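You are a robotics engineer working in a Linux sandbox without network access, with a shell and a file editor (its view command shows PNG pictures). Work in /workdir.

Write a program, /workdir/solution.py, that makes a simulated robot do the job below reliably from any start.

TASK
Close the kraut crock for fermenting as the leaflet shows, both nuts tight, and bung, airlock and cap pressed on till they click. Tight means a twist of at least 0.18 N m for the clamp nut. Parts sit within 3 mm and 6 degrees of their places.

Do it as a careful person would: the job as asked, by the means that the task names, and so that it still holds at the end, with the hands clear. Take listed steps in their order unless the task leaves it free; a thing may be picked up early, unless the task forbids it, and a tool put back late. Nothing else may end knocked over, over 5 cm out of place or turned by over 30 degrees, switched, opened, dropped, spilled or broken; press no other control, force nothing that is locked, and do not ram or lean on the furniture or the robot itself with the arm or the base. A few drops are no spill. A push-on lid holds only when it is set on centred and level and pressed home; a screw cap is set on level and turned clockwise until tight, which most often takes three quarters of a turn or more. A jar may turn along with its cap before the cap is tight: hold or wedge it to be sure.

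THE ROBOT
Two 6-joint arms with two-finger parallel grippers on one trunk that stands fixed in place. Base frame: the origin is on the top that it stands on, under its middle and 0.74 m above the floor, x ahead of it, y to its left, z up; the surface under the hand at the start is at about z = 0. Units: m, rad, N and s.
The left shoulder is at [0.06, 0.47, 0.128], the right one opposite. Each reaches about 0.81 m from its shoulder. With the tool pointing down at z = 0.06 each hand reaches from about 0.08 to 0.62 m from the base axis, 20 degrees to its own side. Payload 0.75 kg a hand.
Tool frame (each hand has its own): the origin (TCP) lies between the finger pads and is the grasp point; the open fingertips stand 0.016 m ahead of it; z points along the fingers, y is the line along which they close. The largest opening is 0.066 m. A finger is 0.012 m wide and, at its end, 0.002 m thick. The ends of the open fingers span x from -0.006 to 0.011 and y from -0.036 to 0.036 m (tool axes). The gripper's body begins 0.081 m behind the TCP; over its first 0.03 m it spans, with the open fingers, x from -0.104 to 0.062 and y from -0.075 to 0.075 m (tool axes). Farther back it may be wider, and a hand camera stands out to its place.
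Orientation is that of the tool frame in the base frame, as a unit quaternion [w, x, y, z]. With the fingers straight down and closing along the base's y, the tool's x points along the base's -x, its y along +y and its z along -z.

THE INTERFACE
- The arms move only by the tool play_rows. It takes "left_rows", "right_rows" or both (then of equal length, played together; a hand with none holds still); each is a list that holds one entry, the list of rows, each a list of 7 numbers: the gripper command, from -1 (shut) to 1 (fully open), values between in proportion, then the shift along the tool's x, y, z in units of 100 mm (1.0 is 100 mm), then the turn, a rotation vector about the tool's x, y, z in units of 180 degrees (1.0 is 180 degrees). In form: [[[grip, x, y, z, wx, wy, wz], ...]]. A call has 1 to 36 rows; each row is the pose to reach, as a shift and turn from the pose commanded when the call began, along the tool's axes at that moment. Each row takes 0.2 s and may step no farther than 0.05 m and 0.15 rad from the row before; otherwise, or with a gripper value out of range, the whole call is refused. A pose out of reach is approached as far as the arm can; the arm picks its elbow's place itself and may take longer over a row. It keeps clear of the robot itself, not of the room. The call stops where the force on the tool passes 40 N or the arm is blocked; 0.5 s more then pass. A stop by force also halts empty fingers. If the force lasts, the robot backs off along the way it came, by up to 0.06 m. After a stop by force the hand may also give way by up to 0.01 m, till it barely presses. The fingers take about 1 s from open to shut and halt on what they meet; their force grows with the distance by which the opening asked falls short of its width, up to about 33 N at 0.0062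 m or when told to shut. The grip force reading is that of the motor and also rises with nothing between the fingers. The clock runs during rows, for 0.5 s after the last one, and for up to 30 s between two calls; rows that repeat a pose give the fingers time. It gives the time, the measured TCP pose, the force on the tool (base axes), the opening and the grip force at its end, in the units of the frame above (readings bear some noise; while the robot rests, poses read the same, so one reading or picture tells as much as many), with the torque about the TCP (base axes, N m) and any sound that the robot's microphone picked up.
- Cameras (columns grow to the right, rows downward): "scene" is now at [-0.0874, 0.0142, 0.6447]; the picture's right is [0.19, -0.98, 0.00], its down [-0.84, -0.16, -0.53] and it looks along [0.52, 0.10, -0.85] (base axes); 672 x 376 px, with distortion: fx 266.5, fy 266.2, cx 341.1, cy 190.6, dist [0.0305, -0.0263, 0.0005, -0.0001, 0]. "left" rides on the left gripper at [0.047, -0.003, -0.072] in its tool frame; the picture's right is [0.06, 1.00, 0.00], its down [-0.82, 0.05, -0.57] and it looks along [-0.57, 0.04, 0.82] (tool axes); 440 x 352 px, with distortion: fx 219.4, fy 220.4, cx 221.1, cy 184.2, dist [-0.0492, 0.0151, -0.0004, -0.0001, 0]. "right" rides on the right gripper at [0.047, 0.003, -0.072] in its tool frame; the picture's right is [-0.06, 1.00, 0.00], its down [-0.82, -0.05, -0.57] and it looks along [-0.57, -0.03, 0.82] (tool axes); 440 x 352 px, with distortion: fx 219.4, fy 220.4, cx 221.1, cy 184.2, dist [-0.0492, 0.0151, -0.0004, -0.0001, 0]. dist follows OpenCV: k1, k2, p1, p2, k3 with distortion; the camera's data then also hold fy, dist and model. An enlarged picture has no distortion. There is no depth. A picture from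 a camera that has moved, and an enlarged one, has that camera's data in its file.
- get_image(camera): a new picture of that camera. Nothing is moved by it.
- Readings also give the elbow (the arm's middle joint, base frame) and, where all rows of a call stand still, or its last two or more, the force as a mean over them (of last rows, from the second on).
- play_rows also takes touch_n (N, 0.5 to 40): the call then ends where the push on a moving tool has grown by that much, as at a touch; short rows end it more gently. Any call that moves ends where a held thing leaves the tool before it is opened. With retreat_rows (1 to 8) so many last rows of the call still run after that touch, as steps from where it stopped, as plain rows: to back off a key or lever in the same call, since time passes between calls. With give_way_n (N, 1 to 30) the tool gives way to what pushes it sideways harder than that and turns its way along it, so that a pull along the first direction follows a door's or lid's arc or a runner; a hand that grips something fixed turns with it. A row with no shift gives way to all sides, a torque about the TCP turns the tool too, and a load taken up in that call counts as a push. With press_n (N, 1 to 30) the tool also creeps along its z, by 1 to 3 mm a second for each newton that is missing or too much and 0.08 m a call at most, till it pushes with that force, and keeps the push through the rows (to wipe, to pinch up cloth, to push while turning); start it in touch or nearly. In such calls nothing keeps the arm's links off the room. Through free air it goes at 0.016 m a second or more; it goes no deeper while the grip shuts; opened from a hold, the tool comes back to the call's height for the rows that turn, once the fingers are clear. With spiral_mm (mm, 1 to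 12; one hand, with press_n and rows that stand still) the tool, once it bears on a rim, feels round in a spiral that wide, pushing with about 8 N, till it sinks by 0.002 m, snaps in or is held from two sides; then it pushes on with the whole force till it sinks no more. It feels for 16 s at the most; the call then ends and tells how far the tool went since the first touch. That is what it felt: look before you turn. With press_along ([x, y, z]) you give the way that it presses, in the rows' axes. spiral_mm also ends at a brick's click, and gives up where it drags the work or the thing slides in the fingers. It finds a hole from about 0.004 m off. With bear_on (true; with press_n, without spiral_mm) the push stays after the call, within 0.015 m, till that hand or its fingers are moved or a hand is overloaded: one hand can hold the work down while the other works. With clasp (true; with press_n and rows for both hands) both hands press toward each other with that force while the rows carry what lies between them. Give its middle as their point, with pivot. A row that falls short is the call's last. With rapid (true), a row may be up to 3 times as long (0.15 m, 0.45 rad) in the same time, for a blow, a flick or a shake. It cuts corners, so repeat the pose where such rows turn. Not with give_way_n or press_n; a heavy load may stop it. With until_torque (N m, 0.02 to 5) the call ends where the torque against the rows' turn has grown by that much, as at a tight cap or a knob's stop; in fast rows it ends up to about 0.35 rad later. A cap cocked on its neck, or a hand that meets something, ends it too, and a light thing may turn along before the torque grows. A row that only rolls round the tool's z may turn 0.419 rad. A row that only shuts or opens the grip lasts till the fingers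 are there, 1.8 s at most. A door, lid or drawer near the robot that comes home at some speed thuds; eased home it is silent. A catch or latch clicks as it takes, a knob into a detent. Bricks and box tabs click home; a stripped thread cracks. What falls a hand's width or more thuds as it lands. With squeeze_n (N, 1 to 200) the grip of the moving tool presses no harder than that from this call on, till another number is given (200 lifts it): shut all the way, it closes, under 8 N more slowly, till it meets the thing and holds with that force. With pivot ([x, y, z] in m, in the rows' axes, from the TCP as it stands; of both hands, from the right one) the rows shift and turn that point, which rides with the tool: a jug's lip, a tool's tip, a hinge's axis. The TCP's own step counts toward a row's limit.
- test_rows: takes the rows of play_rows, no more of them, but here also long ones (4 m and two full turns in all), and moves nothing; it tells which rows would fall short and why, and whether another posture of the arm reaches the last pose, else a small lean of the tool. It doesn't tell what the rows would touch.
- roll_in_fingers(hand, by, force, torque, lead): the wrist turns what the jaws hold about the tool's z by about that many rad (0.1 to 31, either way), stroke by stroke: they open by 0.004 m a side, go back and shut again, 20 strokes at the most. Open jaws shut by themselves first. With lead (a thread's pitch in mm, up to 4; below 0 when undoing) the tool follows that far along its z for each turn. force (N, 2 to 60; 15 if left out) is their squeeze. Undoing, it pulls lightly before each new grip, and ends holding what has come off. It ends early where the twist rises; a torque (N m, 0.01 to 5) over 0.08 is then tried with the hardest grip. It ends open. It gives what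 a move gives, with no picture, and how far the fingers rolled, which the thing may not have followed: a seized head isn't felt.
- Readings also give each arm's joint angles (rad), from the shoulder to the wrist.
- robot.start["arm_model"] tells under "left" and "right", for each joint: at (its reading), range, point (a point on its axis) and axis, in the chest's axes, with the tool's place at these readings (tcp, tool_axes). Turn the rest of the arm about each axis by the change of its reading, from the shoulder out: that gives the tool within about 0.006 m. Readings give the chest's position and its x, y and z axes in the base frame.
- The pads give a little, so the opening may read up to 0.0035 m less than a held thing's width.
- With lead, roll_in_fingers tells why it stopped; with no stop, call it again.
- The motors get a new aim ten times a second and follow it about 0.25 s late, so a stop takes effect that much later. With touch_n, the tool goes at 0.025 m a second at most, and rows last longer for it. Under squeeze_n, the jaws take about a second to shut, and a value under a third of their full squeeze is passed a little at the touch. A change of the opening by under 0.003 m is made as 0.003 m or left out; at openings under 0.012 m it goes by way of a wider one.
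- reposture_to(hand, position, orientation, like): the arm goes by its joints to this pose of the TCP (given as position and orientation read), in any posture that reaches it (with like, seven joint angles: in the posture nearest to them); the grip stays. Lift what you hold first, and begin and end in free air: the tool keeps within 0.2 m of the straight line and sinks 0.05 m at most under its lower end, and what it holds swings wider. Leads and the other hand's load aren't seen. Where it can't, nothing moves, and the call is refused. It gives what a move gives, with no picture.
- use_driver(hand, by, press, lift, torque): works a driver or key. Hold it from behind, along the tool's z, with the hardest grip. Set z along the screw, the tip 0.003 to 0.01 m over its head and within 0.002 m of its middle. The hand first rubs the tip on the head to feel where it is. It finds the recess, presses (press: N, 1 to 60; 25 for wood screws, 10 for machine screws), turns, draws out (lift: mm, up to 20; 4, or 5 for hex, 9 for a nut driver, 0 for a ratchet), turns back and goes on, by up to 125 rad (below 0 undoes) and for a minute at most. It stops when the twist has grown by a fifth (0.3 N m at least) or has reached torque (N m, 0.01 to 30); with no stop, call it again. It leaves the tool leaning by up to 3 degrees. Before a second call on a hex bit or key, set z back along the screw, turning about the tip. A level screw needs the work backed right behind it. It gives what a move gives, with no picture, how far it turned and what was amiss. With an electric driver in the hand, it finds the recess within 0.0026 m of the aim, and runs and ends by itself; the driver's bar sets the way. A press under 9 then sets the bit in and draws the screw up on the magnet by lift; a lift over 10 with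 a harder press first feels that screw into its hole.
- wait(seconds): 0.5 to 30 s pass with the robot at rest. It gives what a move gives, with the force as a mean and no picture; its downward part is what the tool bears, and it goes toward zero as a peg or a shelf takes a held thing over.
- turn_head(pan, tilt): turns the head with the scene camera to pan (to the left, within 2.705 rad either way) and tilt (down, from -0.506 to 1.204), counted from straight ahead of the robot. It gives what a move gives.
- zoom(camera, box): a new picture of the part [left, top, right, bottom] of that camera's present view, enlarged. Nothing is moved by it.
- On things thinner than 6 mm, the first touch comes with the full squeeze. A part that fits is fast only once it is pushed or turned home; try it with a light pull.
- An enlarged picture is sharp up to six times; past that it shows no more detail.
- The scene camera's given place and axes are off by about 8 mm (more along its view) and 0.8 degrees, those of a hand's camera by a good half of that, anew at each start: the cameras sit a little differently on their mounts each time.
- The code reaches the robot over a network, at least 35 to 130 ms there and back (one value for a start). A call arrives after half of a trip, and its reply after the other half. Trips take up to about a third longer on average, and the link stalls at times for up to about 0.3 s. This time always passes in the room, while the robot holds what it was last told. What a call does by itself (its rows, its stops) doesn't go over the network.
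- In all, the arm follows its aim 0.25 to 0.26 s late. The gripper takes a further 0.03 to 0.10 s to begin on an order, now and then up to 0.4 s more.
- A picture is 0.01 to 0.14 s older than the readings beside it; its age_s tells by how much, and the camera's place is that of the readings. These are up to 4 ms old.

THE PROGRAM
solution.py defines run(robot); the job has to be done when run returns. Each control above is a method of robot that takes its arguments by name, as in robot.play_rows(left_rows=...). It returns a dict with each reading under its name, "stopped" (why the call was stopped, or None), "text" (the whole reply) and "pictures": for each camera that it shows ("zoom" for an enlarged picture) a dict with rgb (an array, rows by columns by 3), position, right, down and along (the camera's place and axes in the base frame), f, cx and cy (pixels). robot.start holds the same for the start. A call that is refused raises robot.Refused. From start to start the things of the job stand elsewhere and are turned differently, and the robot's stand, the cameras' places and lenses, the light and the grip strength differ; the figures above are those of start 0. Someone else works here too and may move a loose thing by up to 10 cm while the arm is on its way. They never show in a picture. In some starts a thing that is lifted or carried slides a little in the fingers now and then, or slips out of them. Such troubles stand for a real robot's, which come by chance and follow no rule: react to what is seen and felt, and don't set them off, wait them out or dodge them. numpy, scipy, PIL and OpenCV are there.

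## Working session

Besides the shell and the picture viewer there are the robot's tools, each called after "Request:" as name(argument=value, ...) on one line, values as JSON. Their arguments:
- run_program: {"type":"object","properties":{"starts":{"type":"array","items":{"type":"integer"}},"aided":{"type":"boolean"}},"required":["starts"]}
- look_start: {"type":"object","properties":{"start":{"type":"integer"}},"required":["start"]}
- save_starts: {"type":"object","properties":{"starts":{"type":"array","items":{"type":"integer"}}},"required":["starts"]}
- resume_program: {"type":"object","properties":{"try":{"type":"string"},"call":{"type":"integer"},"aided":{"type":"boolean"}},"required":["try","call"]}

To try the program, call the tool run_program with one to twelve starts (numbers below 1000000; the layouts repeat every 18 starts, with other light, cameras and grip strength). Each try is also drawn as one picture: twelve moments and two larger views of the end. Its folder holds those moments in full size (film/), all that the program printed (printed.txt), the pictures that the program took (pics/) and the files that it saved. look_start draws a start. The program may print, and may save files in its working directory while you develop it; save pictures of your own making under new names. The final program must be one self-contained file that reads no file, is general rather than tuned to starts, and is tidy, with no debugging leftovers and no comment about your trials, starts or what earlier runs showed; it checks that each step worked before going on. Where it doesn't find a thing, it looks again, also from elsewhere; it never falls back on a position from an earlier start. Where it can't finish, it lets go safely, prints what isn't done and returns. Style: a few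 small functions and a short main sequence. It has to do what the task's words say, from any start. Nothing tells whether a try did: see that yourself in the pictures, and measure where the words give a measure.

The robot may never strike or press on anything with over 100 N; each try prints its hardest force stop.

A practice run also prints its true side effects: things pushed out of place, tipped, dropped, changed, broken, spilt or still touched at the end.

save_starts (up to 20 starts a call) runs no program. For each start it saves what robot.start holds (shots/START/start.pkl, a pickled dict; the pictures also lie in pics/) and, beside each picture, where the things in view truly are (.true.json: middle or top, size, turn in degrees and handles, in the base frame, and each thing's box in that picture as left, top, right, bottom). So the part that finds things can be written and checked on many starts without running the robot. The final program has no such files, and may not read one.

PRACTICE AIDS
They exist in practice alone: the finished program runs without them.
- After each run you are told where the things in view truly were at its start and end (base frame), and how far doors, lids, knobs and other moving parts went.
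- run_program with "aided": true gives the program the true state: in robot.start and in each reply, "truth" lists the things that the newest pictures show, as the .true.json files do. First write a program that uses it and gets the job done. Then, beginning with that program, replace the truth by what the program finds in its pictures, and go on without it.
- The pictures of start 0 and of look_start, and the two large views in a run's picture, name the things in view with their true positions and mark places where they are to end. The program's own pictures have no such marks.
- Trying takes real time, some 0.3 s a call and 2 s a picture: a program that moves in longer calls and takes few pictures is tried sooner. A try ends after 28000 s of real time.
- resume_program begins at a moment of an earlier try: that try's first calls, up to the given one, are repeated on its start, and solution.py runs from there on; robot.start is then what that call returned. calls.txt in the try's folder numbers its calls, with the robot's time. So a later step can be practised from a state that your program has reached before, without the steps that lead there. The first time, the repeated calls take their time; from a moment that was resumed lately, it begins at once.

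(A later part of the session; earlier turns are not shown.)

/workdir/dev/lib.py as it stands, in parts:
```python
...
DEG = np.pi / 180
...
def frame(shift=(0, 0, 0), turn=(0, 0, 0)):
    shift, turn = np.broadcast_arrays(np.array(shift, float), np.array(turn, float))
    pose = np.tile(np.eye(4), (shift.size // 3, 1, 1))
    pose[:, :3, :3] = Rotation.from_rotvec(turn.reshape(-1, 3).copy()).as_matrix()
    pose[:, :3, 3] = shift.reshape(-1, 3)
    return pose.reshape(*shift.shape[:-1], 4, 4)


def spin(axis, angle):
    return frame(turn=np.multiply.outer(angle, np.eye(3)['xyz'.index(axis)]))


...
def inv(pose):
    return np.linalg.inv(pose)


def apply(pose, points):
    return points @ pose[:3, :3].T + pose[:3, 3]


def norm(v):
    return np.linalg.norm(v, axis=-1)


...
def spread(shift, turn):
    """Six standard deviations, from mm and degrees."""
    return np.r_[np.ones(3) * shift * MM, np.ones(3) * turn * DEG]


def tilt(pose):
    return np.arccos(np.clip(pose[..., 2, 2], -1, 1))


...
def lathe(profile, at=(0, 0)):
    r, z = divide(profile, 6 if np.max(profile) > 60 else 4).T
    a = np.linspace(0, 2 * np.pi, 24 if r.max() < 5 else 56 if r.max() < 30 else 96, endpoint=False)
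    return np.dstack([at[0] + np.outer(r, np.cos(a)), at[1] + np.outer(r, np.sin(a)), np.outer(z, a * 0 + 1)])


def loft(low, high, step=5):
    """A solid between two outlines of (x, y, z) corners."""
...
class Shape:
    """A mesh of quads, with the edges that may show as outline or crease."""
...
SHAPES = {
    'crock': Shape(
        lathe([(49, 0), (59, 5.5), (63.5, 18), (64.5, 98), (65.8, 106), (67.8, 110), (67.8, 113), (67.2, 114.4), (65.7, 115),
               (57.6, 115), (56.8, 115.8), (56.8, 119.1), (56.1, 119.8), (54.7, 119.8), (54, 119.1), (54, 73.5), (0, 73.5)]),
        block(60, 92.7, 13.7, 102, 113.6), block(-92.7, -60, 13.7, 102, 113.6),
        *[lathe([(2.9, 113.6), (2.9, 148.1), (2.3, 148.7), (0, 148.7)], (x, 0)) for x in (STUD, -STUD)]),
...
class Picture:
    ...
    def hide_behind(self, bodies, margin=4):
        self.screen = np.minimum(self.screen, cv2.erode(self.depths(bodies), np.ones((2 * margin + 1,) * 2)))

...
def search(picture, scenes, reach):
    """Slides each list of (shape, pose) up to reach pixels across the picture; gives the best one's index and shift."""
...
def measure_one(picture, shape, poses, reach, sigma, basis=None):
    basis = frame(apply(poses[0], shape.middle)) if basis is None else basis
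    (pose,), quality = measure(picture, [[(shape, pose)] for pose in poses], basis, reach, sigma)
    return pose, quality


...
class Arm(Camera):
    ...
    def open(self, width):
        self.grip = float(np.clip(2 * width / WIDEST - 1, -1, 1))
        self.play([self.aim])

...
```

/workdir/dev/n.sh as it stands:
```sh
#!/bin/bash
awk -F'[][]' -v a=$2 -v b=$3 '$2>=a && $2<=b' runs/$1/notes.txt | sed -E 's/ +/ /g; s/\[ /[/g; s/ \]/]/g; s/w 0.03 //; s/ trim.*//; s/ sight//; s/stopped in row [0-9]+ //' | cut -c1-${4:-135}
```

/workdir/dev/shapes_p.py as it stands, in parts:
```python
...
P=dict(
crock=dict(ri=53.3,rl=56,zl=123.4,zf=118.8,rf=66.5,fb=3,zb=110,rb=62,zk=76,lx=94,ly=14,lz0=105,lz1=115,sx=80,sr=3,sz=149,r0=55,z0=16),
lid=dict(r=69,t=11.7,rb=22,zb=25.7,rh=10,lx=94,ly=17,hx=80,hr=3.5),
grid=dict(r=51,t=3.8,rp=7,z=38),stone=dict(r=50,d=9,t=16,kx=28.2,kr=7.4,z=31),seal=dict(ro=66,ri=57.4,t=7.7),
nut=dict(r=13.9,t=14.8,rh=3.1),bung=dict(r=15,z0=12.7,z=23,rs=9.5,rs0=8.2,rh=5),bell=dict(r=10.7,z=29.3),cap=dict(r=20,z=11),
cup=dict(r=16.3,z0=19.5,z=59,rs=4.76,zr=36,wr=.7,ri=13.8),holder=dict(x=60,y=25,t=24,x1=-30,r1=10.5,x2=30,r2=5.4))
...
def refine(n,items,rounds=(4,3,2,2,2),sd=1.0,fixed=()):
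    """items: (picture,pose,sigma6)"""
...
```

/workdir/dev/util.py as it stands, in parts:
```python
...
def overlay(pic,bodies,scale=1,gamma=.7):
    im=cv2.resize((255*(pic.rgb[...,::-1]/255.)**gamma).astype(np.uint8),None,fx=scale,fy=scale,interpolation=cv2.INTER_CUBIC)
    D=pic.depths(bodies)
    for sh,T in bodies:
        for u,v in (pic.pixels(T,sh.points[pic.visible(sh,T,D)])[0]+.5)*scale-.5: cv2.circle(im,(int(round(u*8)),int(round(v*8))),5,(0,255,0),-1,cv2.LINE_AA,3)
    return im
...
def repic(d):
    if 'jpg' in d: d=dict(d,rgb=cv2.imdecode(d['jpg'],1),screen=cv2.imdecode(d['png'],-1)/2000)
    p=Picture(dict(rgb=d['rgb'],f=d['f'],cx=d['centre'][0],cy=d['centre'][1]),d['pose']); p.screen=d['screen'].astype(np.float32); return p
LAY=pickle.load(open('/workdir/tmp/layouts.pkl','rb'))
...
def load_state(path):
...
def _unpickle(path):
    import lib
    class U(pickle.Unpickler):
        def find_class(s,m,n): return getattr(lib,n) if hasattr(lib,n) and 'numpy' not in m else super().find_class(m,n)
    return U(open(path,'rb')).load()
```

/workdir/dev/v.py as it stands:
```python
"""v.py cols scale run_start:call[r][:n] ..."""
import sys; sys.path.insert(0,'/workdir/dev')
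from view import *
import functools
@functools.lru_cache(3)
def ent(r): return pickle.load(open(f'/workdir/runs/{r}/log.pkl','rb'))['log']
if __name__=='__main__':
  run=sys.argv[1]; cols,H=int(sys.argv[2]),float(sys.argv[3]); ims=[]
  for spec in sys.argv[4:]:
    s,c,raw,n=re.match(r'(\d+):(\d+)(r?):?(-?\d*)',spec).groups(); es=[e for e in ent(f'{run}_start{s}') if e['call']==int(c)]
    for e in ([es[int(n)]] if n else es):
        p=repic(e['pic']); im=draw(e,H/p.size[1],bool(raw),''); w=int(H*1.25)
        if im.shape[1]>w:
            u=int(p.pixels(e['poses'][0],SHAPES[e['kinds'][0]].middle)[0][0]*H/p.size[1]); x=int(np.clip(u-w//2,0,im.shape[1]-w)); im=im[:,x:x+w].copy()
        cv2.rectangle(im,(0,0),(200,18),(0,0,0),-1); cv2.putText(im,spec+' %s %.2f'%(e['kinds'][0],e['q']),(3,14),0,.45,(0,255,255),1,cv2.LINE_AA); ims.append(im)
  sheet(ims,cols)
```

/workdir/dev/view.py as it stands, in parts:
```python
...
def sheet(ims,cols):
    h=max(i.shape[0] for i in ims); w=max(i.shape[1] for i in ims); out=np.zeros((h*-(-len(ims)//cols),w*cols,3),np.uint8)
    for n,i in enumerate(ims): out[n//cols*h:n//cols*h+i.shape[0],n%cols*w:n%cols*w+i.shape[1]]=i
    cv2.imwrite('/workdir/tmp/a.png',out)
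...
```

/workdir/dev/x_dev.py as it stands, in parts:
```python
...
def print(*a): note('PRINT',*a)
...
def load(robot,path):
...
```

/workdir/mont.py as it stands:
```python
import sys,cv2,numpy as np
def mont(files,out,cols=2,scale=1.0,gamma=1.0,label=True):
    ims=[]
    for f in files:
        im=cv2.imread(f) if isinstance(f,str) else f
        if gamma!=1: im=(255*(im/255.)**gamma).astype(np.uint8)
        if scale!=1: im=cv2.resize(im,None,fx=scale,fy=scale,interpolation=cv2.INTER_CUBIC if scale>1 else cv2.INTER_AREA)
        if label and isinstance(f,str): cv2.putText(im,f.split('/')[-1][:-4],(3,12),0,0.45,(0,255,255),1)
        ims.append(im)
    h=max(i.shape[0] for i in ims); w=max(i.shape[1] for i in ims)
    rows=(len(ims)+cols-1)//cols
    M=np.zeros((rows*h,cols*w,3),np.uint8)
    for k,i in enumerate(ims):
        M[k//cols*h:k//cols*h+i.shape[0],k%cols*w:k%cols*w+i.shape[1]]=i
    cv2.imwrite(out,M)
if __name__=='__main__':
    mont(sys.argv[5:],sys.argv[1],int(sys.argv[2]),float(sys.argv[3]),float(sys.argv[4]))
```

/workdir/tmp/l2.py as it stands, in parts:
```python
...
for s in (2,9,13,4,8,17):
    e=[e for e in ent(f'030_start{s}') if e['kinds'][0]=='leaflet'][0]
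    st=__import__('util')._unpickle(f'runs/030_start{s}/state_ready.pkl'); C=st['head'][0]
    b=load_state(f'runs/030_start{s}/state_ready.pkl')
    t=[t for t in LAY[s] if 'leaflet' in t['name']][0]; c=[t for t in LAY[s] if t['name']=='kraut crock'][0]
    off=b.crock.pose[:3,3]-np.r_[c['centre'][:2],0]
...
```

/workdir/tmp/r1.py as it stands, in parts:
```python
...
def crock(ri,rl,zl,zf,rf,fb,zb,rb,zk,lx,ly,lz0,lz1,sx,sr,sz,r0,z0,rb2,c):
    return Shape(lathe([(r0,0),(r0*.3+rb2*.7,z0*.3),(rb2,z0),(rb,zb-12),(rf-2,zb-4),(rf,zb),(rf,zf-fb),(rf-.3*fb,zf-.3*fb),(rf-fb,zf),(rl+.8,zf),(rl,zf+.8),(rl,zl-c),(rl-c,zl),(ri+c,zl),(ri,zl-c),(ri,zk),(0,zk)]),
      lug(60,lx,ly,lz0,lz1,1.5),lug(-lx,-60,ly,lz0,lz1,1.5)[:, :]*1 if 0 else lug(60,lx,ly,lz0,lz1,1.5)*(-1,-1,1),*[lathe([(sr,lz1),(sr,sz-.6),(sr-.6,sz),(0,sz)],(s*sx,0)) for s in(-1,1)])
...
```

View /workdir/tmp/a.png

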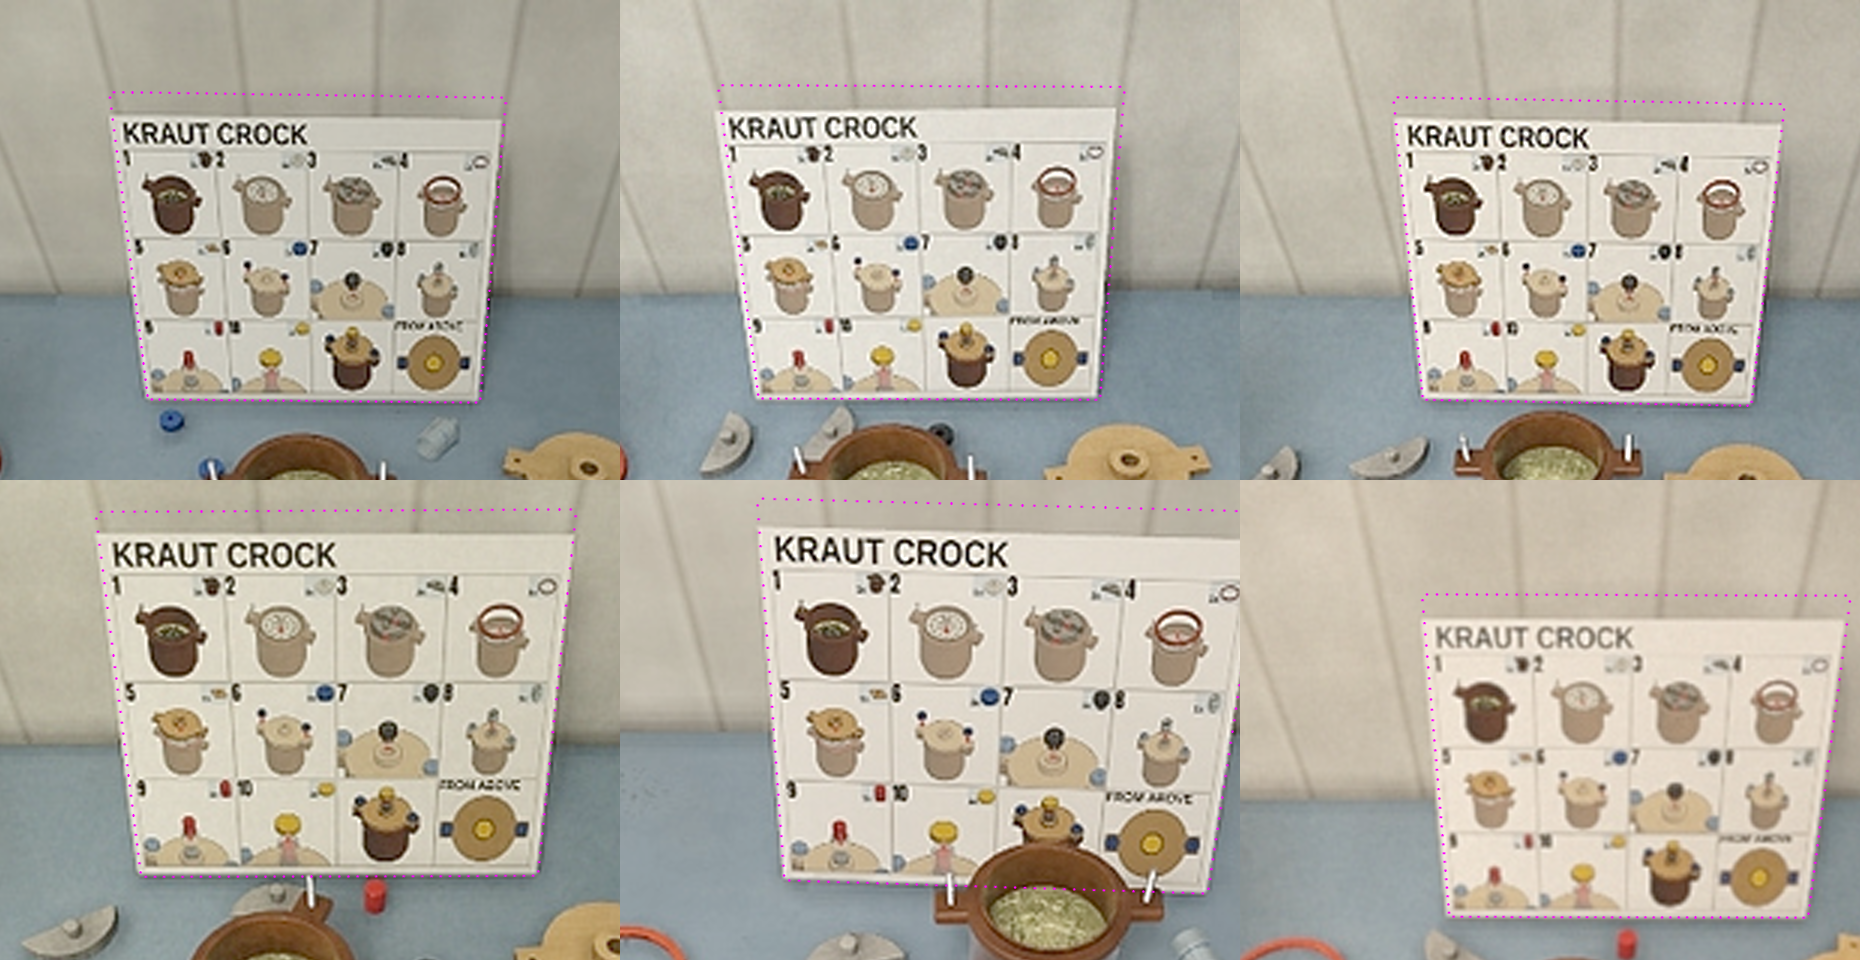

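```bash
cd /workdir && cat > tmp/l3.py <<'E'
import sys; sys.path.insert(0,'/workdir/dev')
from v import *
for top in ((53,265),(60,266)):
  sh=Shape(loft(*[[(x, -98, 4), (x, top[0], 4), (x, *top)] for x in (-210, 210)], 10))
  for s in (1,2,3,4,5,6,8,9,13,14,16,17):
    e=[e for e in ent(f'030_start{s}') if e['kinds'][0]=='leaflet'][0]
    st=__import__('util')._unpickle(f'runs/030_start{s}/state_ready.pkl'); C=st['head'][0]
    b=load_state(f'runs/030_start{s}/state_ready.pkl')
    t=[t for t in LAY[s] if 'leaflet' in t['name']]; c=[t for t in LAY[s] if t['name']=='kraut crock'][0]
    off=b.crock.pose[:3,3]-np.r_[c['centre'][:2],0]
    pic=repic(e['pic']); pic.pose=C@pic.pose; pic.hide_behind([b.crock.body],2); t0=time.time()
    found=[]
    for x in (0.56,0.62,0.68,0.74):
        poses=[frame((x,y,0),(0,0,yaw*DEG)) for y in (-0.15,0,0.15) for yaw in range(-105,-74,3)]
        found.append(measure_one(pic,sh,poses,0.1,spread([60,60,3],[.3,.3,5]),frame((x,0,.13))))
    pose,q=max(found,key=lambda f:f[1])
    print(s,'%.2f'%q,[round(f[1],2) for f in found],((pose[:3,3]-off-np.r_[t[0]['centre'][:2],0])*1e3).round() if t else pose[:3,3].round(3),'%.0f'%(np.degrees(np.arctan2(pose[1,0],pose[0,0]))-(t[0]['yaw'] if t else 0)),'%.1fs'%(time.time()-t0))
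E
python3 tmp/l3.py
```

```text
1 1.00 [np.float64(0.49), np.float64(1.0), np.float64(1.0), np.float64(1.0)] [0.703 0.169 0.001] -91 1.5s
2 1.00 [np.float64(1.0), np.float64(1.0), np.float64(1.0), np.float64(1.0)] [1. 3. 1.] 0 1.5s
3 1.00 [np.float64(1.0), np.float64(1.0), np.float64(1.0), np.float64(1.0)] [ 1. -0.  3.] 0 1.5s
4 1.00 [np.float64(1.0), np.float64(1.0), np.float64(1.0), np.float64(1.0)] [-1.  2.  5.] -0 1.5s
5 1.00 [np.float64(1.0), np.float64(1.0), np.float64(1.0), np.float64(1.0)] [ 0.692 -0.018  0.001] -87 1.4s
6 1.00 [np.float64(1.0), np.float64(1.0), np.float64(1.0), np.float64(1.0)] [2. 1. 1.] 0 1.4s
8 1.00 [np.float64(1.0), np.float64(1.0), np.float64(1.0), np.float64(0.57)] [1. 1. 2.] -0 1.5s
9 1.00 [np.float64(1.0), np.float64(1.0), np.float64(1.0), np.float64(1.0)] [1. 5. 1.] 1 1.5s
13 1.00 [np.float64(1.0), np.float64(1.0), np.float64(1.0), np.float64(1.0)] [1. 1. 3.] 0 1.4s
14 1.00 [np.float64(1.0), np.float64(1.0), np.float64(1.0), np.float64(1.0)] [-1.  2.  3.] 1 1.5s
16 1.00 [np.float64(1.0), np.float64(1.0), np.float64(1.0), np.float64(1.0)] [1. 1. 2.] 0 1.6s
17 1.00 [np.float64(1.0), np.float64(1.0), np.float64(1.0), np.float64(1.0)] [-1.  3.  2.] -0 1.6s
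1 0.98 [np.float64(0.32), np.float64(0.83), np.float64(0.98), np.float64(0.87)] [0.702 0.169 0.001] -90 1.5s
2 0.79 [np.float64(0.74), np.float64(0.76), np.float64(0.74), np.float64(0.79)] [-4.  2. -0.] 1 1.5s
3 0.79 [np.float64(0.79), np.float64(0.79), np.float64(0.79), np.float64(0.79)] [-4. -0.  1.] 1 1.5s
4 0.86 [np.float64(0.84), np.float64(0.86), np.float64(0.86), np.float64(0.86)] [ 6. -2. -2.] -0 1.3s
5 1.00 [np.float64(1.0), np.float64(1.0), np.float64(1.0), np.float64(1.0)] [ 0.691 -0.018  0.002] -87 1.2s
6 0.87 [np.float64(0.87), np.float64(0.87), np.float64(0.87), np.float64(0.87)] [-3.  1. -1.] 0 1.5s
8 0.87 [np.float64(0.87), np.float64(0.87), np.float64(0.87), np.float64(0.87)] [-4.  1. -0.] -0 1.4s
9 0.70 [np.float64(0.7), np.float64(0.7), np.float64(0.7), np.float64(0.7)] [0. 5. 1.] 1 1.5s
13 0.82 [np.float64(0.74), np.float64(0.82), np.float64(0.78), np.float64(0.79)] [ 4. -1. -2.] -0 1.5s
14 0.83 [np.float64(0.83), np.float64(0.83), np.float64(0.83), np.float64(0.83)] [-6.  2.  1.] 1 1.5s
16 0.87 [np.float64(0.87), np.float64(0.87), np.float64(0.87), np.float64(0.87)] [-5.  1. -0.] 1 1.5s
17 0.74 [np.float64(0.74), np.float64(0.74), np.float64(0.74), np.float64(0.7)] [-6.  3. -0.] -0 1.5s
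```

```bash
cd /workdir && dev/n.sh 030_start14 233 262; dev/n.sh 030_start17 519 650; dev/n.sh 030_start4 248 312; python3 - <<'E'
import sys; sys.path.insert(0,'/workdir/dev')
from v import *
for s,a,b in((14,233,262),(17,519,600),(4,248,312)):
    print(s,[(e['call'],e['tag'][0],e['kinds'][0][:2],round(e['q'],2)) for e in ent(f'030_start{s}') if a<e['call']<b and e['kinds'][0]=='seal'])
E
```

```text
[233] stone r 0.79 0.79 [1.1 -30.8 93.8] true [1.7 -30.4 94.] 0 mis [1.6 0.1 1.2]
[233] == saved stone2 277 s cpu 40
[252] picked seal left cost 0.7 lean 0 w 7.0 [1.5 -0.2 -0.2 0.3 0. -0.]
[257] PRINT seal: the seal is not seen at the crock
[259] STOP (left hand): the held thing left the tool
[519] stone l 0.47 0.76 [-2.4 -29.7 91.6] true [-2. -27.9 94.] 0 mis [2.4 -2.1 1.1]
[519] == saved stone2 577 s cpu 78
[539] picked seal left cost 0.6 lean 0 w 7.1 [-4.5 0.8 -0.5 -0.2 -0.3 -1.6]
[544] PRINT seal: the seal is not seen at the crock
[559] STOP (left hand): the force on the tool passed its limit at 45 N (the readings are from after the 
[581] picked seal left cost 0.7 lean 0 w 8.2 [1.6 -1. -1.4 0.3 0.9 1.]
[587] PRINT seal: the seal is not seen at the crock
[622] picked seal left cost 0.7 lean 1 w 7.8 [5. -3.1 -1.8 4.9 4.7 3.5]
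[627] seal l 0.37 0.66 [-0.2 -1.4 136.6] true [-1. 1. 134.] 7 mis [1.4 17.9 9.2]
[630] seal l 0.4 0.59 [-2.1 0.7 132.3] true [-3.9 3.1 130.] 3 mis [2.2 13.6 0.9]
[637] seal l 0.38 0.57 [-0.9 0.6 127.8] true [-1.9 3.1 125.] 1 mis [1. 9.1 2.3]
[647] seal l 0.38 0.56 [3. -0.7 126.5] true [-1.9 2.1 124.] 1 mis [3.1 7.8 2.9]
[650] PRINT seal: the crock is not where it was
[248] stone l 0.66 0.66 [0.3 -30.2 95.9] true [-0.6 -30.5 94.] 0 mis [0.6 2.2 0.6]
[248] == saved stone2 290 s cpu 40
[267] picked seal left cost 0.6 lean 0 w 7.9 [1.1 0.8 1.6 0.4 -0.1 0.7]
[272] seal l 0.6 0.73 [1.5 0.8 129.9] true [0.9 0.4 129.] 1 mis [1.7 11.2 1.7]
[275] seal l 0.64 0.71 [-0.4 -1.2 130.9] true [-0.6 -1.3 131.] 2 mis [1.2 12.2 0.5]
[286] seal l 0.63 0.71 [0.6 -0.5 121.7] true [0.4 -0.9 122.] 2 mis [0.8 3. 0.8]
[291] seal l 0.66 0.69 [0.9 -0.7 119.7] true [0.4 -0.9 119.] 0 mis [1.1 1. 1.2]
[291] PRINT seal: the seal does not sit right
[310] PRINT seal: missed the seal
14 [(246, 'm', 'se', np.float64(0.79)), (252, 'm', 'se', np.float64(0.7)), (257, 's', 'se', np.float64(0.73)), (257, 's', 'se', np.float64(0.57))]
17 [(533, 'm', 'se', np.float64(0.74)), (539, 'm', 'se', np.float64(0.68)), (544, 's', 'se', np.float64(0.4)), (544, 's', 'se', np.float64(0.55)), (575, 'm', 'se', np.float64(0.72)), (581, 'm', 'se', np.float64(0.68)), (587, 's', 'se', np.float64(0.42)), (587, 's', 'se', np.float64(0.57))]
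4 [(261, 'm', 'se', np.float64(0.76)), (267, 'm', 'se', np.float64(0.73)), (272, 's', 'se', np.float64(0.6)), (272, 's', 'se', np.float64(0.73)), (275, 's', 'se', np.float64(0.64)), (275, 's', 'se', np.float64(0.71)), (286, 's', 'se', np.float64(0.63)), (286, 's', 'se', np.float64(0.71)), (291, 's', 'se', np.float64(0.66)), (291, 's', 'se', np.float64(0.69)), (305, 'm', 'se', np.float64(0.73))]
```

```bash
cd /workdir && python3 dev/v.py 030 4 352 14:246 14:252 14:257 17:533 17:539 17:544 17:581 17:587 4:305
```

```text
(no output)
```

View /workdir/tmp/a.png

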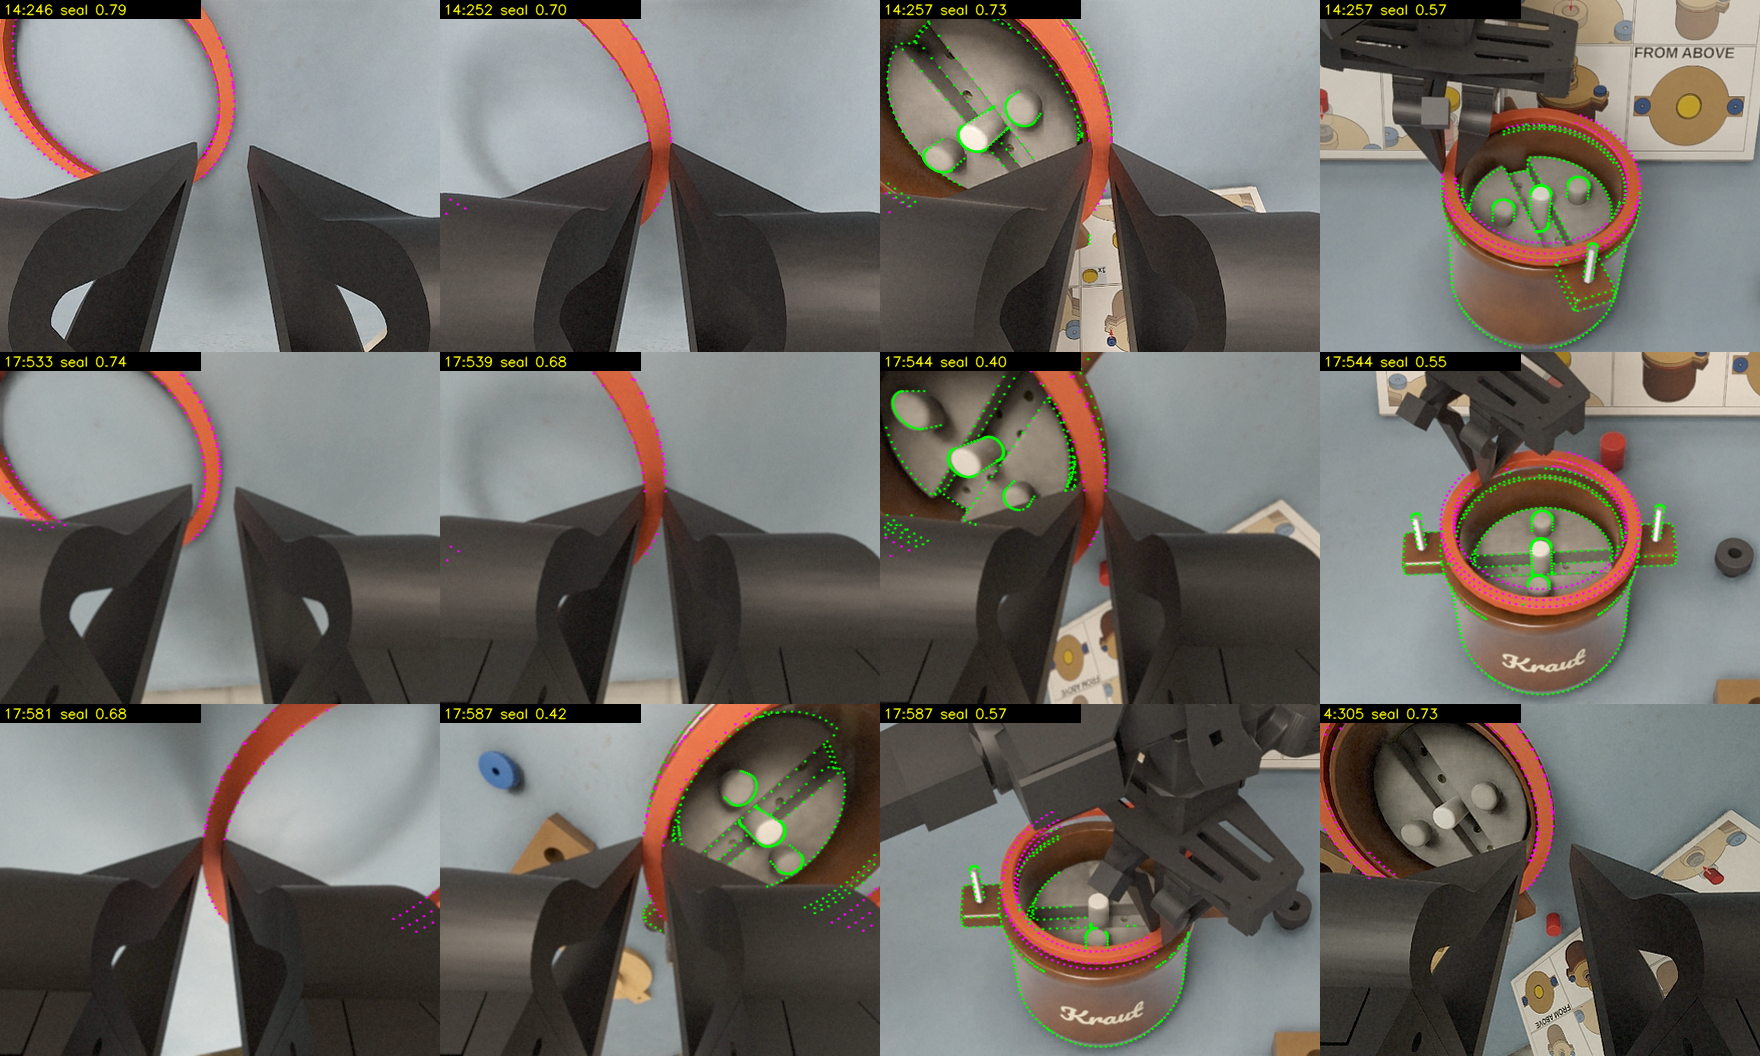

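```bash
cd /workdir && python3 - <<'E'
import sys; sys.path.insert(0,'/workdir/dev')
from util import *
import re,collections
print({t['name']:t['size'] for t in LAY[0]})
D=collections.defaultdict(list)
for f in glob.glob('runs/030_*/notes.txt'):
    for l in open(f):
        m=re.search(r'picked (\w+) .* w ([\d.]+) \[(.*)\]',l)
        if m: D[m[1]].append([float(m[2])]+list(map(float,m[3].split())))
for k,v in D.items():
    v=np.array(v); print(k,len(v),'mean',v.mean(0).round(1),'sd',v.std(0).round(1))
print(np.array(D['seal'])[:,[0,3]].T)
E
cat dev/shapes_p.py tmp/r2.py
```

```text
{'kraut crock': [0.188, 0.133, 0.149], 'pressing grid': [0.102, 0.102, 0.038], 'weight stone': [0.098, 0.041, 0.031], 'rubber seal': [0.132, 0.132, 0.008], 'crock lid': [0.188, 0.138, 0.026], 'airlock bell': [0.022, 0.022, 0.029], 'clamp nut': [0.028, 0.028, 0.015], 'rubber bung': [0.03, 0.03, 0.023], 'airlock cup': [0.033, 0.033, 0.059], 'dust cap': [0.04, 0.04, 0.011], 'airlock holder': [0.12, 0.05, 0.024], 'kraut crock leaflet': [0.42, 0.193, 0.265]}
grid 14 mean [12.5  0.   0.5 -0.3  0.3  0.2 -0. ] sd [0.1 0.6 0.8 0.6 0.5 0.4 0.2]
stone 50 mean [14.8 -0.  -0.1  0.  -0.3  0.2  0.1] sd [0.1 0.7 0.9 1.1 1.9 1.  0.7]
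seal 17 mean [ 7.6  0.2 -0.5 -0.5  0.5  0.3  0.2] sd [0.4 2.3 1.5 0.9 1.2 1.2 1.4]
lid 16 mean [43.  -0.1  0.  -0.3  0.   0.  -0. ] sd [0.2 0.6 0.4 0.7 0.3 0.2 0.2]
nut 12 mean [26.6  0.1  0.2 -0.4  0.3 -0.1 -0. ] sd [0.2 0.5 0.3 1.1 0.8 0.7 0.2]
bung 5 mean [26.4 -0.3  0.4  0.8  2.5 -2.6 50.2] sd [ 0.2  1.5  0.5  0.4  3.8  1.9 57.9]
cup 2 mean [31.9 -0.2  0.6 -0.4  0.   0.2  0.5] sd [0.  0.7 0.3 0.4 0.  0.2 0.5]
bell 1 mean [19.8 -1.   0.5 -2.3  0.4 -0.3 -0.1] sd [0. 0. 0. 0. 0. 0. 0.]
cap 2 mean [38.8 -1.3  0.3 -0.4 -0.3 -0.4  0. ] sd [0.  0.  0.1 0.8 0.2 0.2 0.3]
[[ 7.9  7.9  7.1  8.2  7.8  7.1  7.1  7.1  8.3  7.   8.1  7.   7.4  7.3  8.   7.8  7.5]
 [ 1.6 -0.9 -0.5 -1.4 -1.8 -0.8 -0.9 -0.9  1.2 -1.4  0.1 -0.2 -1.2 -0.6 -0.1 -0.7  0.1]]
from util import *
import inspect,lib
exec(inspect.getsource(lib.Shape).replace('< 0.99999]','< 2]').replace("corners[np.unique(np.round(corners / 0.005), axis=0, return_index=True)[1]]","None").replace("< 0.3) & creases","< 0.3) & creases & (norm(edges[:,2])*norm(edges[:,3])>.5)"))
def lug(x0,x1,y,z0,z1,b):
    def rr(y,x1,c): return [(x0,-y),(x1-c,-y),(x1,-y+c),(x1,y-c),(x1-c,y),(x0,y)]
    return prism(rr(y,x1,b),z0,z1)
P=dict(
crock=dict(ri=53.3,rl=56,zl=123.4,zf=118.8,rf=66.5,fb=3,zb=110,rb=62,zk=76,lx=94,ly=14,lz0=105,lz1=115,sx=80,sr=3,sz=149,r0=55,z0=16),
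lid=dict(r=69,t=11.7,rb=22,zb=25.7,rh=10,lx=94,ly=17,hx=80,hr=3.5),
grid=dict(r=51,t=3.8,rp=7,z=38),stone=dict(r=50,d=9,t=16,kx=28.2,kr=7.4,z=31),seal=dict(ro=66,ri=57.4,t=7.7),
nut=dict(r=13.9,t=14.8,rh=3.1),bung=dict(r=15,z0=12.7,z=23,rs=9.5,rs0=8.2,rh=5),bell=dict(r=10.7,z=29.3),cap=dict(r=20,z=11),
cup=dict(r=16.3,z0=19.5,z=59,rs=4.76,zr=36,wr=.7,ri=13.8),holder=dict(x=60,y=25,t=24,x1=-30,r1=10.5,x2=30,r2=5.4))
def crock(ri,rl,zl,zf,rf,fb,zb,rb,zk,lx,ly,lz0,lz1,sx,sr,sz,r0,z0):
    return Shape(lathe([(r0,0),(r0*.3+rb*.7,z0*.3),(rb,z0),(rb,zb-8),(rf-1,zb-3),(rf,zb),(rf,zf-fb),(rf-.3*fb,zf-.3*fb),(rf-fb,zf),(rl,zf),(rl,zl),(ri,zl),(ri,zk),(0,zk)]),
      block(60,lx,ly,lz0,lz1),block(-lx,-60,ly,lz0,lz1),*[lathe([(sr,lz1),(sr,sz-.6),(sr-.6,sz),(0,sz)],(s*sx,0)) for s in(-1,1)])
def lid(r,t,rb,zb,rh,lx,ly,hx,hr): return Shape(prism([(lx,ly),*arc(r,ly),(-lx,ly),(-lx,-ly),*-arc(r,ly),(lx,-ly)],0,t),lathe([(rb,t),(rb,zb),(rh,zb),(rh,t)]),bore(hr,t,hx),bore(hr,t,-hx))
def grid(r,t,rp,z): return Shape(lathe([(0,0),(r,0),(r,t),(rp,t),(rp,z-2),(rp-.6,z-.6),(rp-2,z),(0,z)]))
def stone(r,d,t,kx,kr,z): return Shape(prism(arc(r,d),0,t),lathe([(kr,t),(kr,z-2),(kr-.6,z-.6),(kr-2,z),(0,z)],(0,kx)))
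def seal(ro,ri,t): return Shape(lathe([(ri,t/2),(ri,0),(ro,0),(ro,t),(ri,t),(ri,t/2)]))
def nut(r,t,rh): return Shape(lathe([(rh,5),(rh,0),(r,0),(r,t),(rh,t),(rh,t-5)]))
def bung(r,z0,z,rs,rs0,rh): return Shape(lathe([(0,0),(rs0,0),(rs,z0),(r,z0),(r,z-.8),(r-.8,z),(rh,z),(rh,z-5)]))
def bell(r,z): return Shape(lathe([(0,0),(r,0),(r,z-1),(r-1,z),(0,z)]))
def cap(r,z): return Shape(lathe([(0,0),(r,0),(r,z-1),(r-1,z),(0,z)]))
def band(r,z,w): return lathe([(r-.1,z-w),(r+.05,z-w),(r+.05,z+w),(r-.1,z+w)])
def cup(r,z0,z,rs,zr,wr,ri): return Shape(lathe([(0,0),(rs-1,0),(rs,2),(rs,z0),(r-1,z0),(r,z0+1),(r,z),(ri,z),(ri,z0+3)]),band(r,zr,wr))
def holder(x,y,t,x1,r1,x2,r2): return Shape(block(-x,x,y,0,t),bore(r1,t,x1),bore(r2,t,x2))
import functools
@functools.lru_cache(64)
def make(n,d=None): return globals()[n](**{k:v+.0137*np.sin(i*7.+1)+(d[i] if d else 0) for i,(k,v) in enumerate(P[n].items())})
def refine(n,items,rounds=(4,3,2,2,2),sd=1.0,fixed=()):
    """items: (picture,pose,sigma6)"""
    m=len(P[n]); mids=[apply(T,SHAPES[n].middle) for p,T,s in items]
    @functools.lru_cache(2000)
    def ps(i,x): return nudge_about(mids[i],np.array(x))@items[i][1]
    def scene(x): sh=make(n,tuple(x[:m])); return [[(sh,ps(i,tuple(x[m+6*i:m+6*i+6])))] for i in range(len(items))]
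    r=fit([p for p,T,s in items],scene,np.r_[[1e-4 if k in fixed else sd for k in P[n]],np.ravel([s for p,T,s in items])],rounds)
    print(n,len(items),'q %.2f'%r.quality(),' '.join('%s=%.2f'%(k,v+d+.0137*np.sin(list(P[n]).index(k)*7.+1))+('?' if c>.1**2 else '') for (k,v),d,c in zip(P[n].items(),r.x,np.diag(r.covariance))),flush=True)
    return scene(r.x)
import sys; sys.path.insert(0,'dev')
from shapes_p import *
import shapes_p,view
def gather(kind,runs,sg=spread(3,1),qmin=.5,most=30):
    items=[]
    for run in runs:
        for e in view.entries(run):
            if kind in e['kinds'] and e['q']>qmin:
                i=e['kinds'].index(kind); p=repic(e['pic']); p.hide_behind([(SHAPES[k],T) for j,(k,T) in enumerate(zip(e['kinds'],e['poses'])) if j!=i],2)
                items.append((p,e['poses'][i],sg))
    return items[::len(items)//most+1]
if __name__=='__main__':
  runs=['017_start0','027_start7','027_start0','025_start0','024_start0']
  P['seal'].update(ro=66,ri=58,t=7.8)
  it=gather('seal',runs); sc=refine('seal',it,(4,3,2,2),fixed=('ro',))
  ims=[overlay(it[i][0],sc[i],1.5) for i in (0,1,2,3)]
  view.sheet(ims,2)
  P['lid'].update(t=12,zb=26); refine('lid',gather('lid',runs),fixed=('hx',))
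  P['stone'].update(t=14.2,z=30.6); refine('stone',gather('stone',runs[1:3]),fixed=('r',))
  refine('grid',gather('grid',runs[1:3]),fixed=('r',))
```

```bash
cd /workdir && cat > tmp/r3.py <<'E'
import sys; sys.path.insert(0,'dev')
from shapes_p import *
import shapes_p,view
from v import ent
def seal2(ro,ri,t,c): return Shape(lathe([(ri,t/2),(ri,c),(ri+c,0),(ro-c,0),(ro,c),(ro,t-c),(ro-c,t),(ri+c,t),(ri,t-c),(ri,t/2)]))
shapes_p.seal2=seal2; P['seal2']=dict(ro=66,ri=58,t=8,c=.8); SHAPES['seal2']=SHAPES['seal']
head,hand=[],[]
for s in (1,2,3,5,6,8,9,13,14,16,17):
    C=__import__('util')._unpickle(f'runs/030_start{s}/state_ready.pkl')['head'][0]
    es=[e for e in ent(f'030_start{s}') if e['kinds']==['seal'] and e['q']>.55]
    e=es[0]; p=repic(e['pic']); p.pose=C@p.pose; T=C@e['poses'][0]; eye=p.pose[:3,3]; m=T[:3,3]; m=eye+(m-eye)*eye[2]/(eye[2]-m[2])
    head.append((p,frame(m),spread([3,3,.3],[.1,.1,.1])))
    es=[e for e in es[1:] if abs(e['poses'][0][2,3])<.006]
    if es: hand.append((repic(es[0]['pic']),es[0]['poses'][0],spread([3,3,1],.4)))
P['seal'].update(ro=66,ri=58,t=7.8)
sc=refine('seal',head); sc2=refine('seal2',head); refine('seal',hand); refine('seal2',hand)
view.sheet([overlay(head[i][0],sc[i],1.6)[60:540,200:880] for i in (0,1)]+[overlay(hand[0][0],[],1.6)[:480,:680]],3)
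E
python3 tmp/r3.py
```

```text
seal 11 q 0.86 ro=66.76 ri=58.05 t=6.87
seal2 11 q 0.97 ro=66.79 ri=57.96 t=7.89? c=0.62?
seal 10 q 0.97 ro=66.84? ri=57.67? t=5.81
seal2 10 q 0.98 ro=66.33? ri=57.45? t=7.90? c=0.73?
```

View /workdir/tmp/a.png

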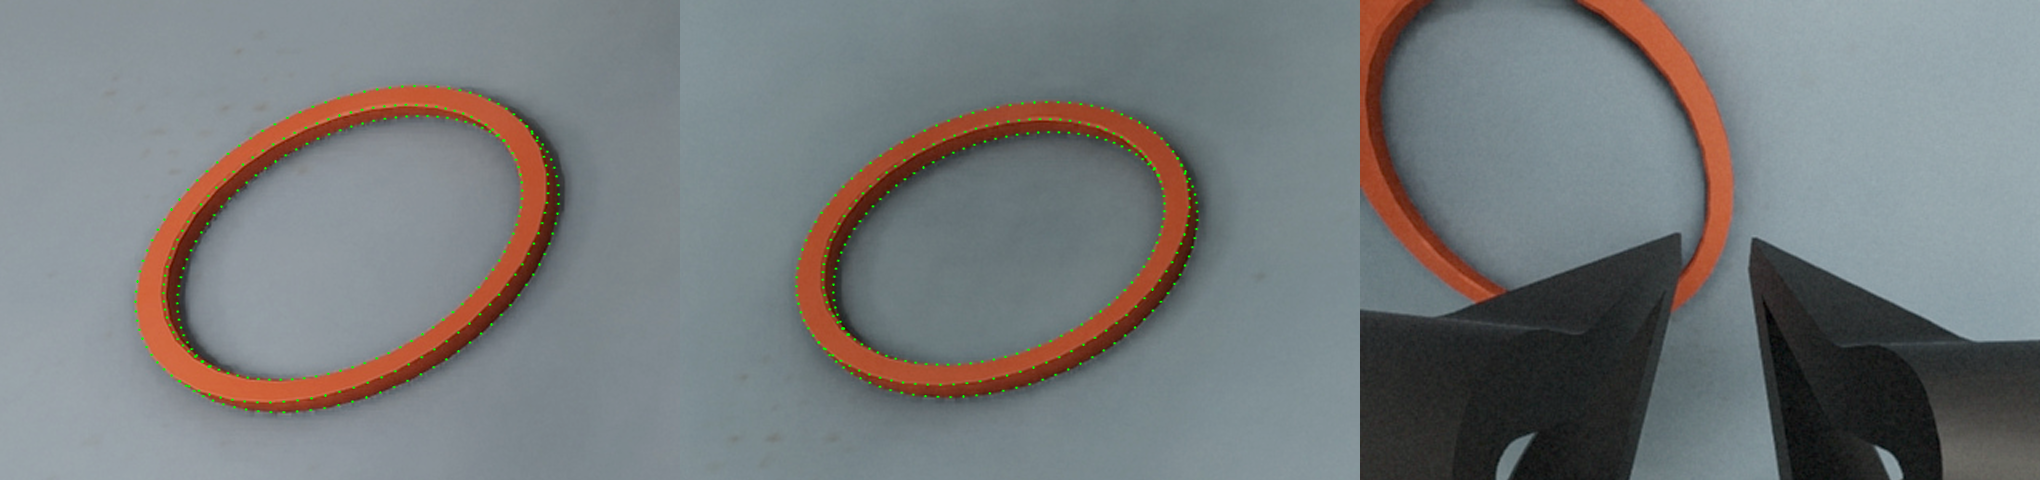

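```bash
cd /workdir && cat > tmp/st1.py <<'E'
import sys; sys.path.insert(0,'/workdir/dev')
from v import *
for s in (1,2,3,4,5,6,8,9,13,14,16,17):
    L=pickle.load(open(f'runs/030_start{s}/log.pkl','rb')); M=[m for m in L['moves'] if 'side' in m]
    S=[e for e in L['log'] if e['tag']=='sight' and e['kinds'][0]=='stone'][1::2]
    for a,b in zip(S,S[1:]):
        ms=[m for m in M if a['call']<m['call']<b['call']]
        w=[m['reply'][m['side']+'_grip_width'] for m in ms]
        k=[i for i in range(1,len(w)) if w[i-1]<.016<w[i]]
        if not k or b['call']-a['call']>14: continue
        m0,m1=ms[k[0]-1],ms[k[0]]; C=b['poses'][1]; Ci=inv(C)
        mid=SHAPES['stone'].middle
        tr=[t for t in b['truth'] if t['name']=='kraut crock']; 
        pa=apply(Ci@a['poses'][0],mid); before=[m for m in M if m['call']<a['call']][-1]
        ih=inv(before['tool'])@a['poses'][0]; pr=Ci@m0['tool']@ih
        c=tr[0]; Ct=frame((*c['centre'][:2],0),(0,0,c['yaw']*DEG)); Ct=Ct if Ct[:2,0]@C[:2,0]>0 else Ct@spin('z',np.pi)
        t=min([apply(inv(Ct),np.array(t['centre'])) for t in b['truth'] if t['name']=='weight stone'],key=lambda p:norm(p-pa))
        sg=np.sign(t[1]); y=(Ci@m0['tool'])[:2,1]; y=y*np.sign(y[0])*1
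        F=np.array([sg,sg,1])
        print(s,b['call'],'rel',((apply(pr,mid)*F-(0,29.7e-3,.0937))*1e3).round(1),'true',((t*F-(0,29.7e-3,.0937))*1e3).round(1),'dir %.0f'%np.degrees(np.arctan2(y[1],y[0])),'lean %.0f'%(180-tilt(m0['tool'])/DEG),'hand',((m1['tool']-m0['tool'])[:3,3]*1e3).round(1),'tilt %.1f'%(tilt(pr)/DEG))
E
python3 tmp/st1.py
```

```text
1 402 rel [ 0.1 -0.4  0.1] true [2.  0.4 0.3] dir -31 lean 0 hand [-0.4 -0.7 -0.8] tilt 0.3
1 455 rel [-0.6  1.3  2.1] true [-1.   0.3  0.3] dir -29 lean 9 hand [-0.   0.8 -0.1] tilt 0.7
2 181 rel [-0.7  0.7 -0.5] true [-1.   0.3  0.3] dir -1 lean 16 hand [ 0.  -0.6 -1. ] tilt 1.1
2 230 rel [0.3 0.8 1.3] true [-3.  -0.7  0.3] dir -0 lean 11 hand [-0.2 -0.  -0.5] tilt 0.4
2 326 rel [0.2 0.3 0.9] true [ 0.  -0.7  0.3] dir -31 lean 1 hand [-0.7 -0.9 -2.4] tilt 0.3
3 189 rel [-0.5 -0.   0.6] true [-0.7  0.4  0.3] dir -30 lean 1 hand [ 0.2 -0.  -2.3] tilt 0.4
4 168 rel [ 1.  -0.6  0.8] true [ 1.8 -2.   0.3] dir 0 lean 9 hand [-0.3 -0.3  0.2] tilt 0.1
4 248 rel [-0.6 -0.4  0.3] true [0.6 0.8 0.3] dir 0 lean 6 hand [-0.4  0.8  0.3] tilt 0.4
5 237 rel [ 1.9 -0.4  1. ] true [ 1.1 -2.   0.3] dir -30 lean 22 hand [-0.3  0.  -0.4] tilt 0.8
5 322 rel [-0.3 -1.2 -0.1] true [-0.6 -1.1  0.3] dir -49 lean 13 hand [-1.6  2.  -0.1] tilt 0.9
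6 316 rel [-0.4  0.1  1. ] true [-1.  -1.7  0.3] dir -30 lean 18 hand [ 0.  -0.2 -0.6] tilt 0.4
8 192 rel [-0.4  1.3 -0.3] true [-1.5 -0.7  0.3] dir -1 lean 13 hand [ 0.   0.7 -0.2] tilt 0.4
8 279 rel [0.8 0.2 0.2] true [2.5 0.3 0.3] dir 39 lean 0 hand [ 0.  -0.  -0.2] tilt 0.7
8 355 rel [ 0.1 -1.   1. ] true [ 2.5 -0.7  0.3] dir -1 lean 8 hand [ 0.3 -0.6 -0.7] tilt 0.1
9 175 rel [-0.8 -0.4  0.6] true [-1.6  0.3  0.3] dir 40 lean 10 hand [ 0.1  0.  -0. ] tilt 0.2
13 166 rel [-0.3  0.2 -0.2] true [0.  0.3 0.3] dir -10 lean 1 hand [ 0.2 -0.1 -1.9] tilt 0.5
13 221 rel [ 0.2 -1.   0. ] true [-3.  -0.7  0.3] dir -1 lean 9 hand [ 0.1 -0.3 -0.3] tilt 0.1
13 271 rel [0.8 0.2 0.2] true [-0.  -0.7  0.3] dir -0 lean 10 hand [-0.1  0.1 -0.1] tilt 0.2
14 170 rel [-0.7 -0.2  0.5] true [0.2 0.  0.3] dir 9 lean 9 hand [-0.8 -0.3 -3.2] tilt 0.4
14 233 rel [-1.4  0.4  1.8] true [-1.7  0.7  0.3] dir 21 lean 18 hand [-0.7  0.1 -2.1] tilt 0.8
16 422 rel [ 0.4  0.1 -0.5] true [0.3 0.6 0.3] dir 1 lean 10 hand [ 0.1  0.3 -3.1] tilt 0.4
16 468 rel [-1.5  1.4  1.6] true [-1.7  0.3  0.3] dir 10 lean 10 hand [-0.1 -0.1 -0.5] tilt 0.7
17 318 rel [-0.7  0.3  1. ] true [1.1 1.3 0.3] dir 39 lean 1 hand [-0.  -0.1 -0.2] tilt 0.6
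17 398 rel [ 2.7 -2.7  2.4] true [ 3.9 -3.8  0.3] dir 29 lean 13 hand [-0.3  0.3 -0.3] tilt 0.6
17 449 rel [ 0.6 -0.3  0.5] true [ 2.9 -2.8  0.3] dir -30 lean 2 hand [0.7 0.6 0.3] tilt 0.4
```

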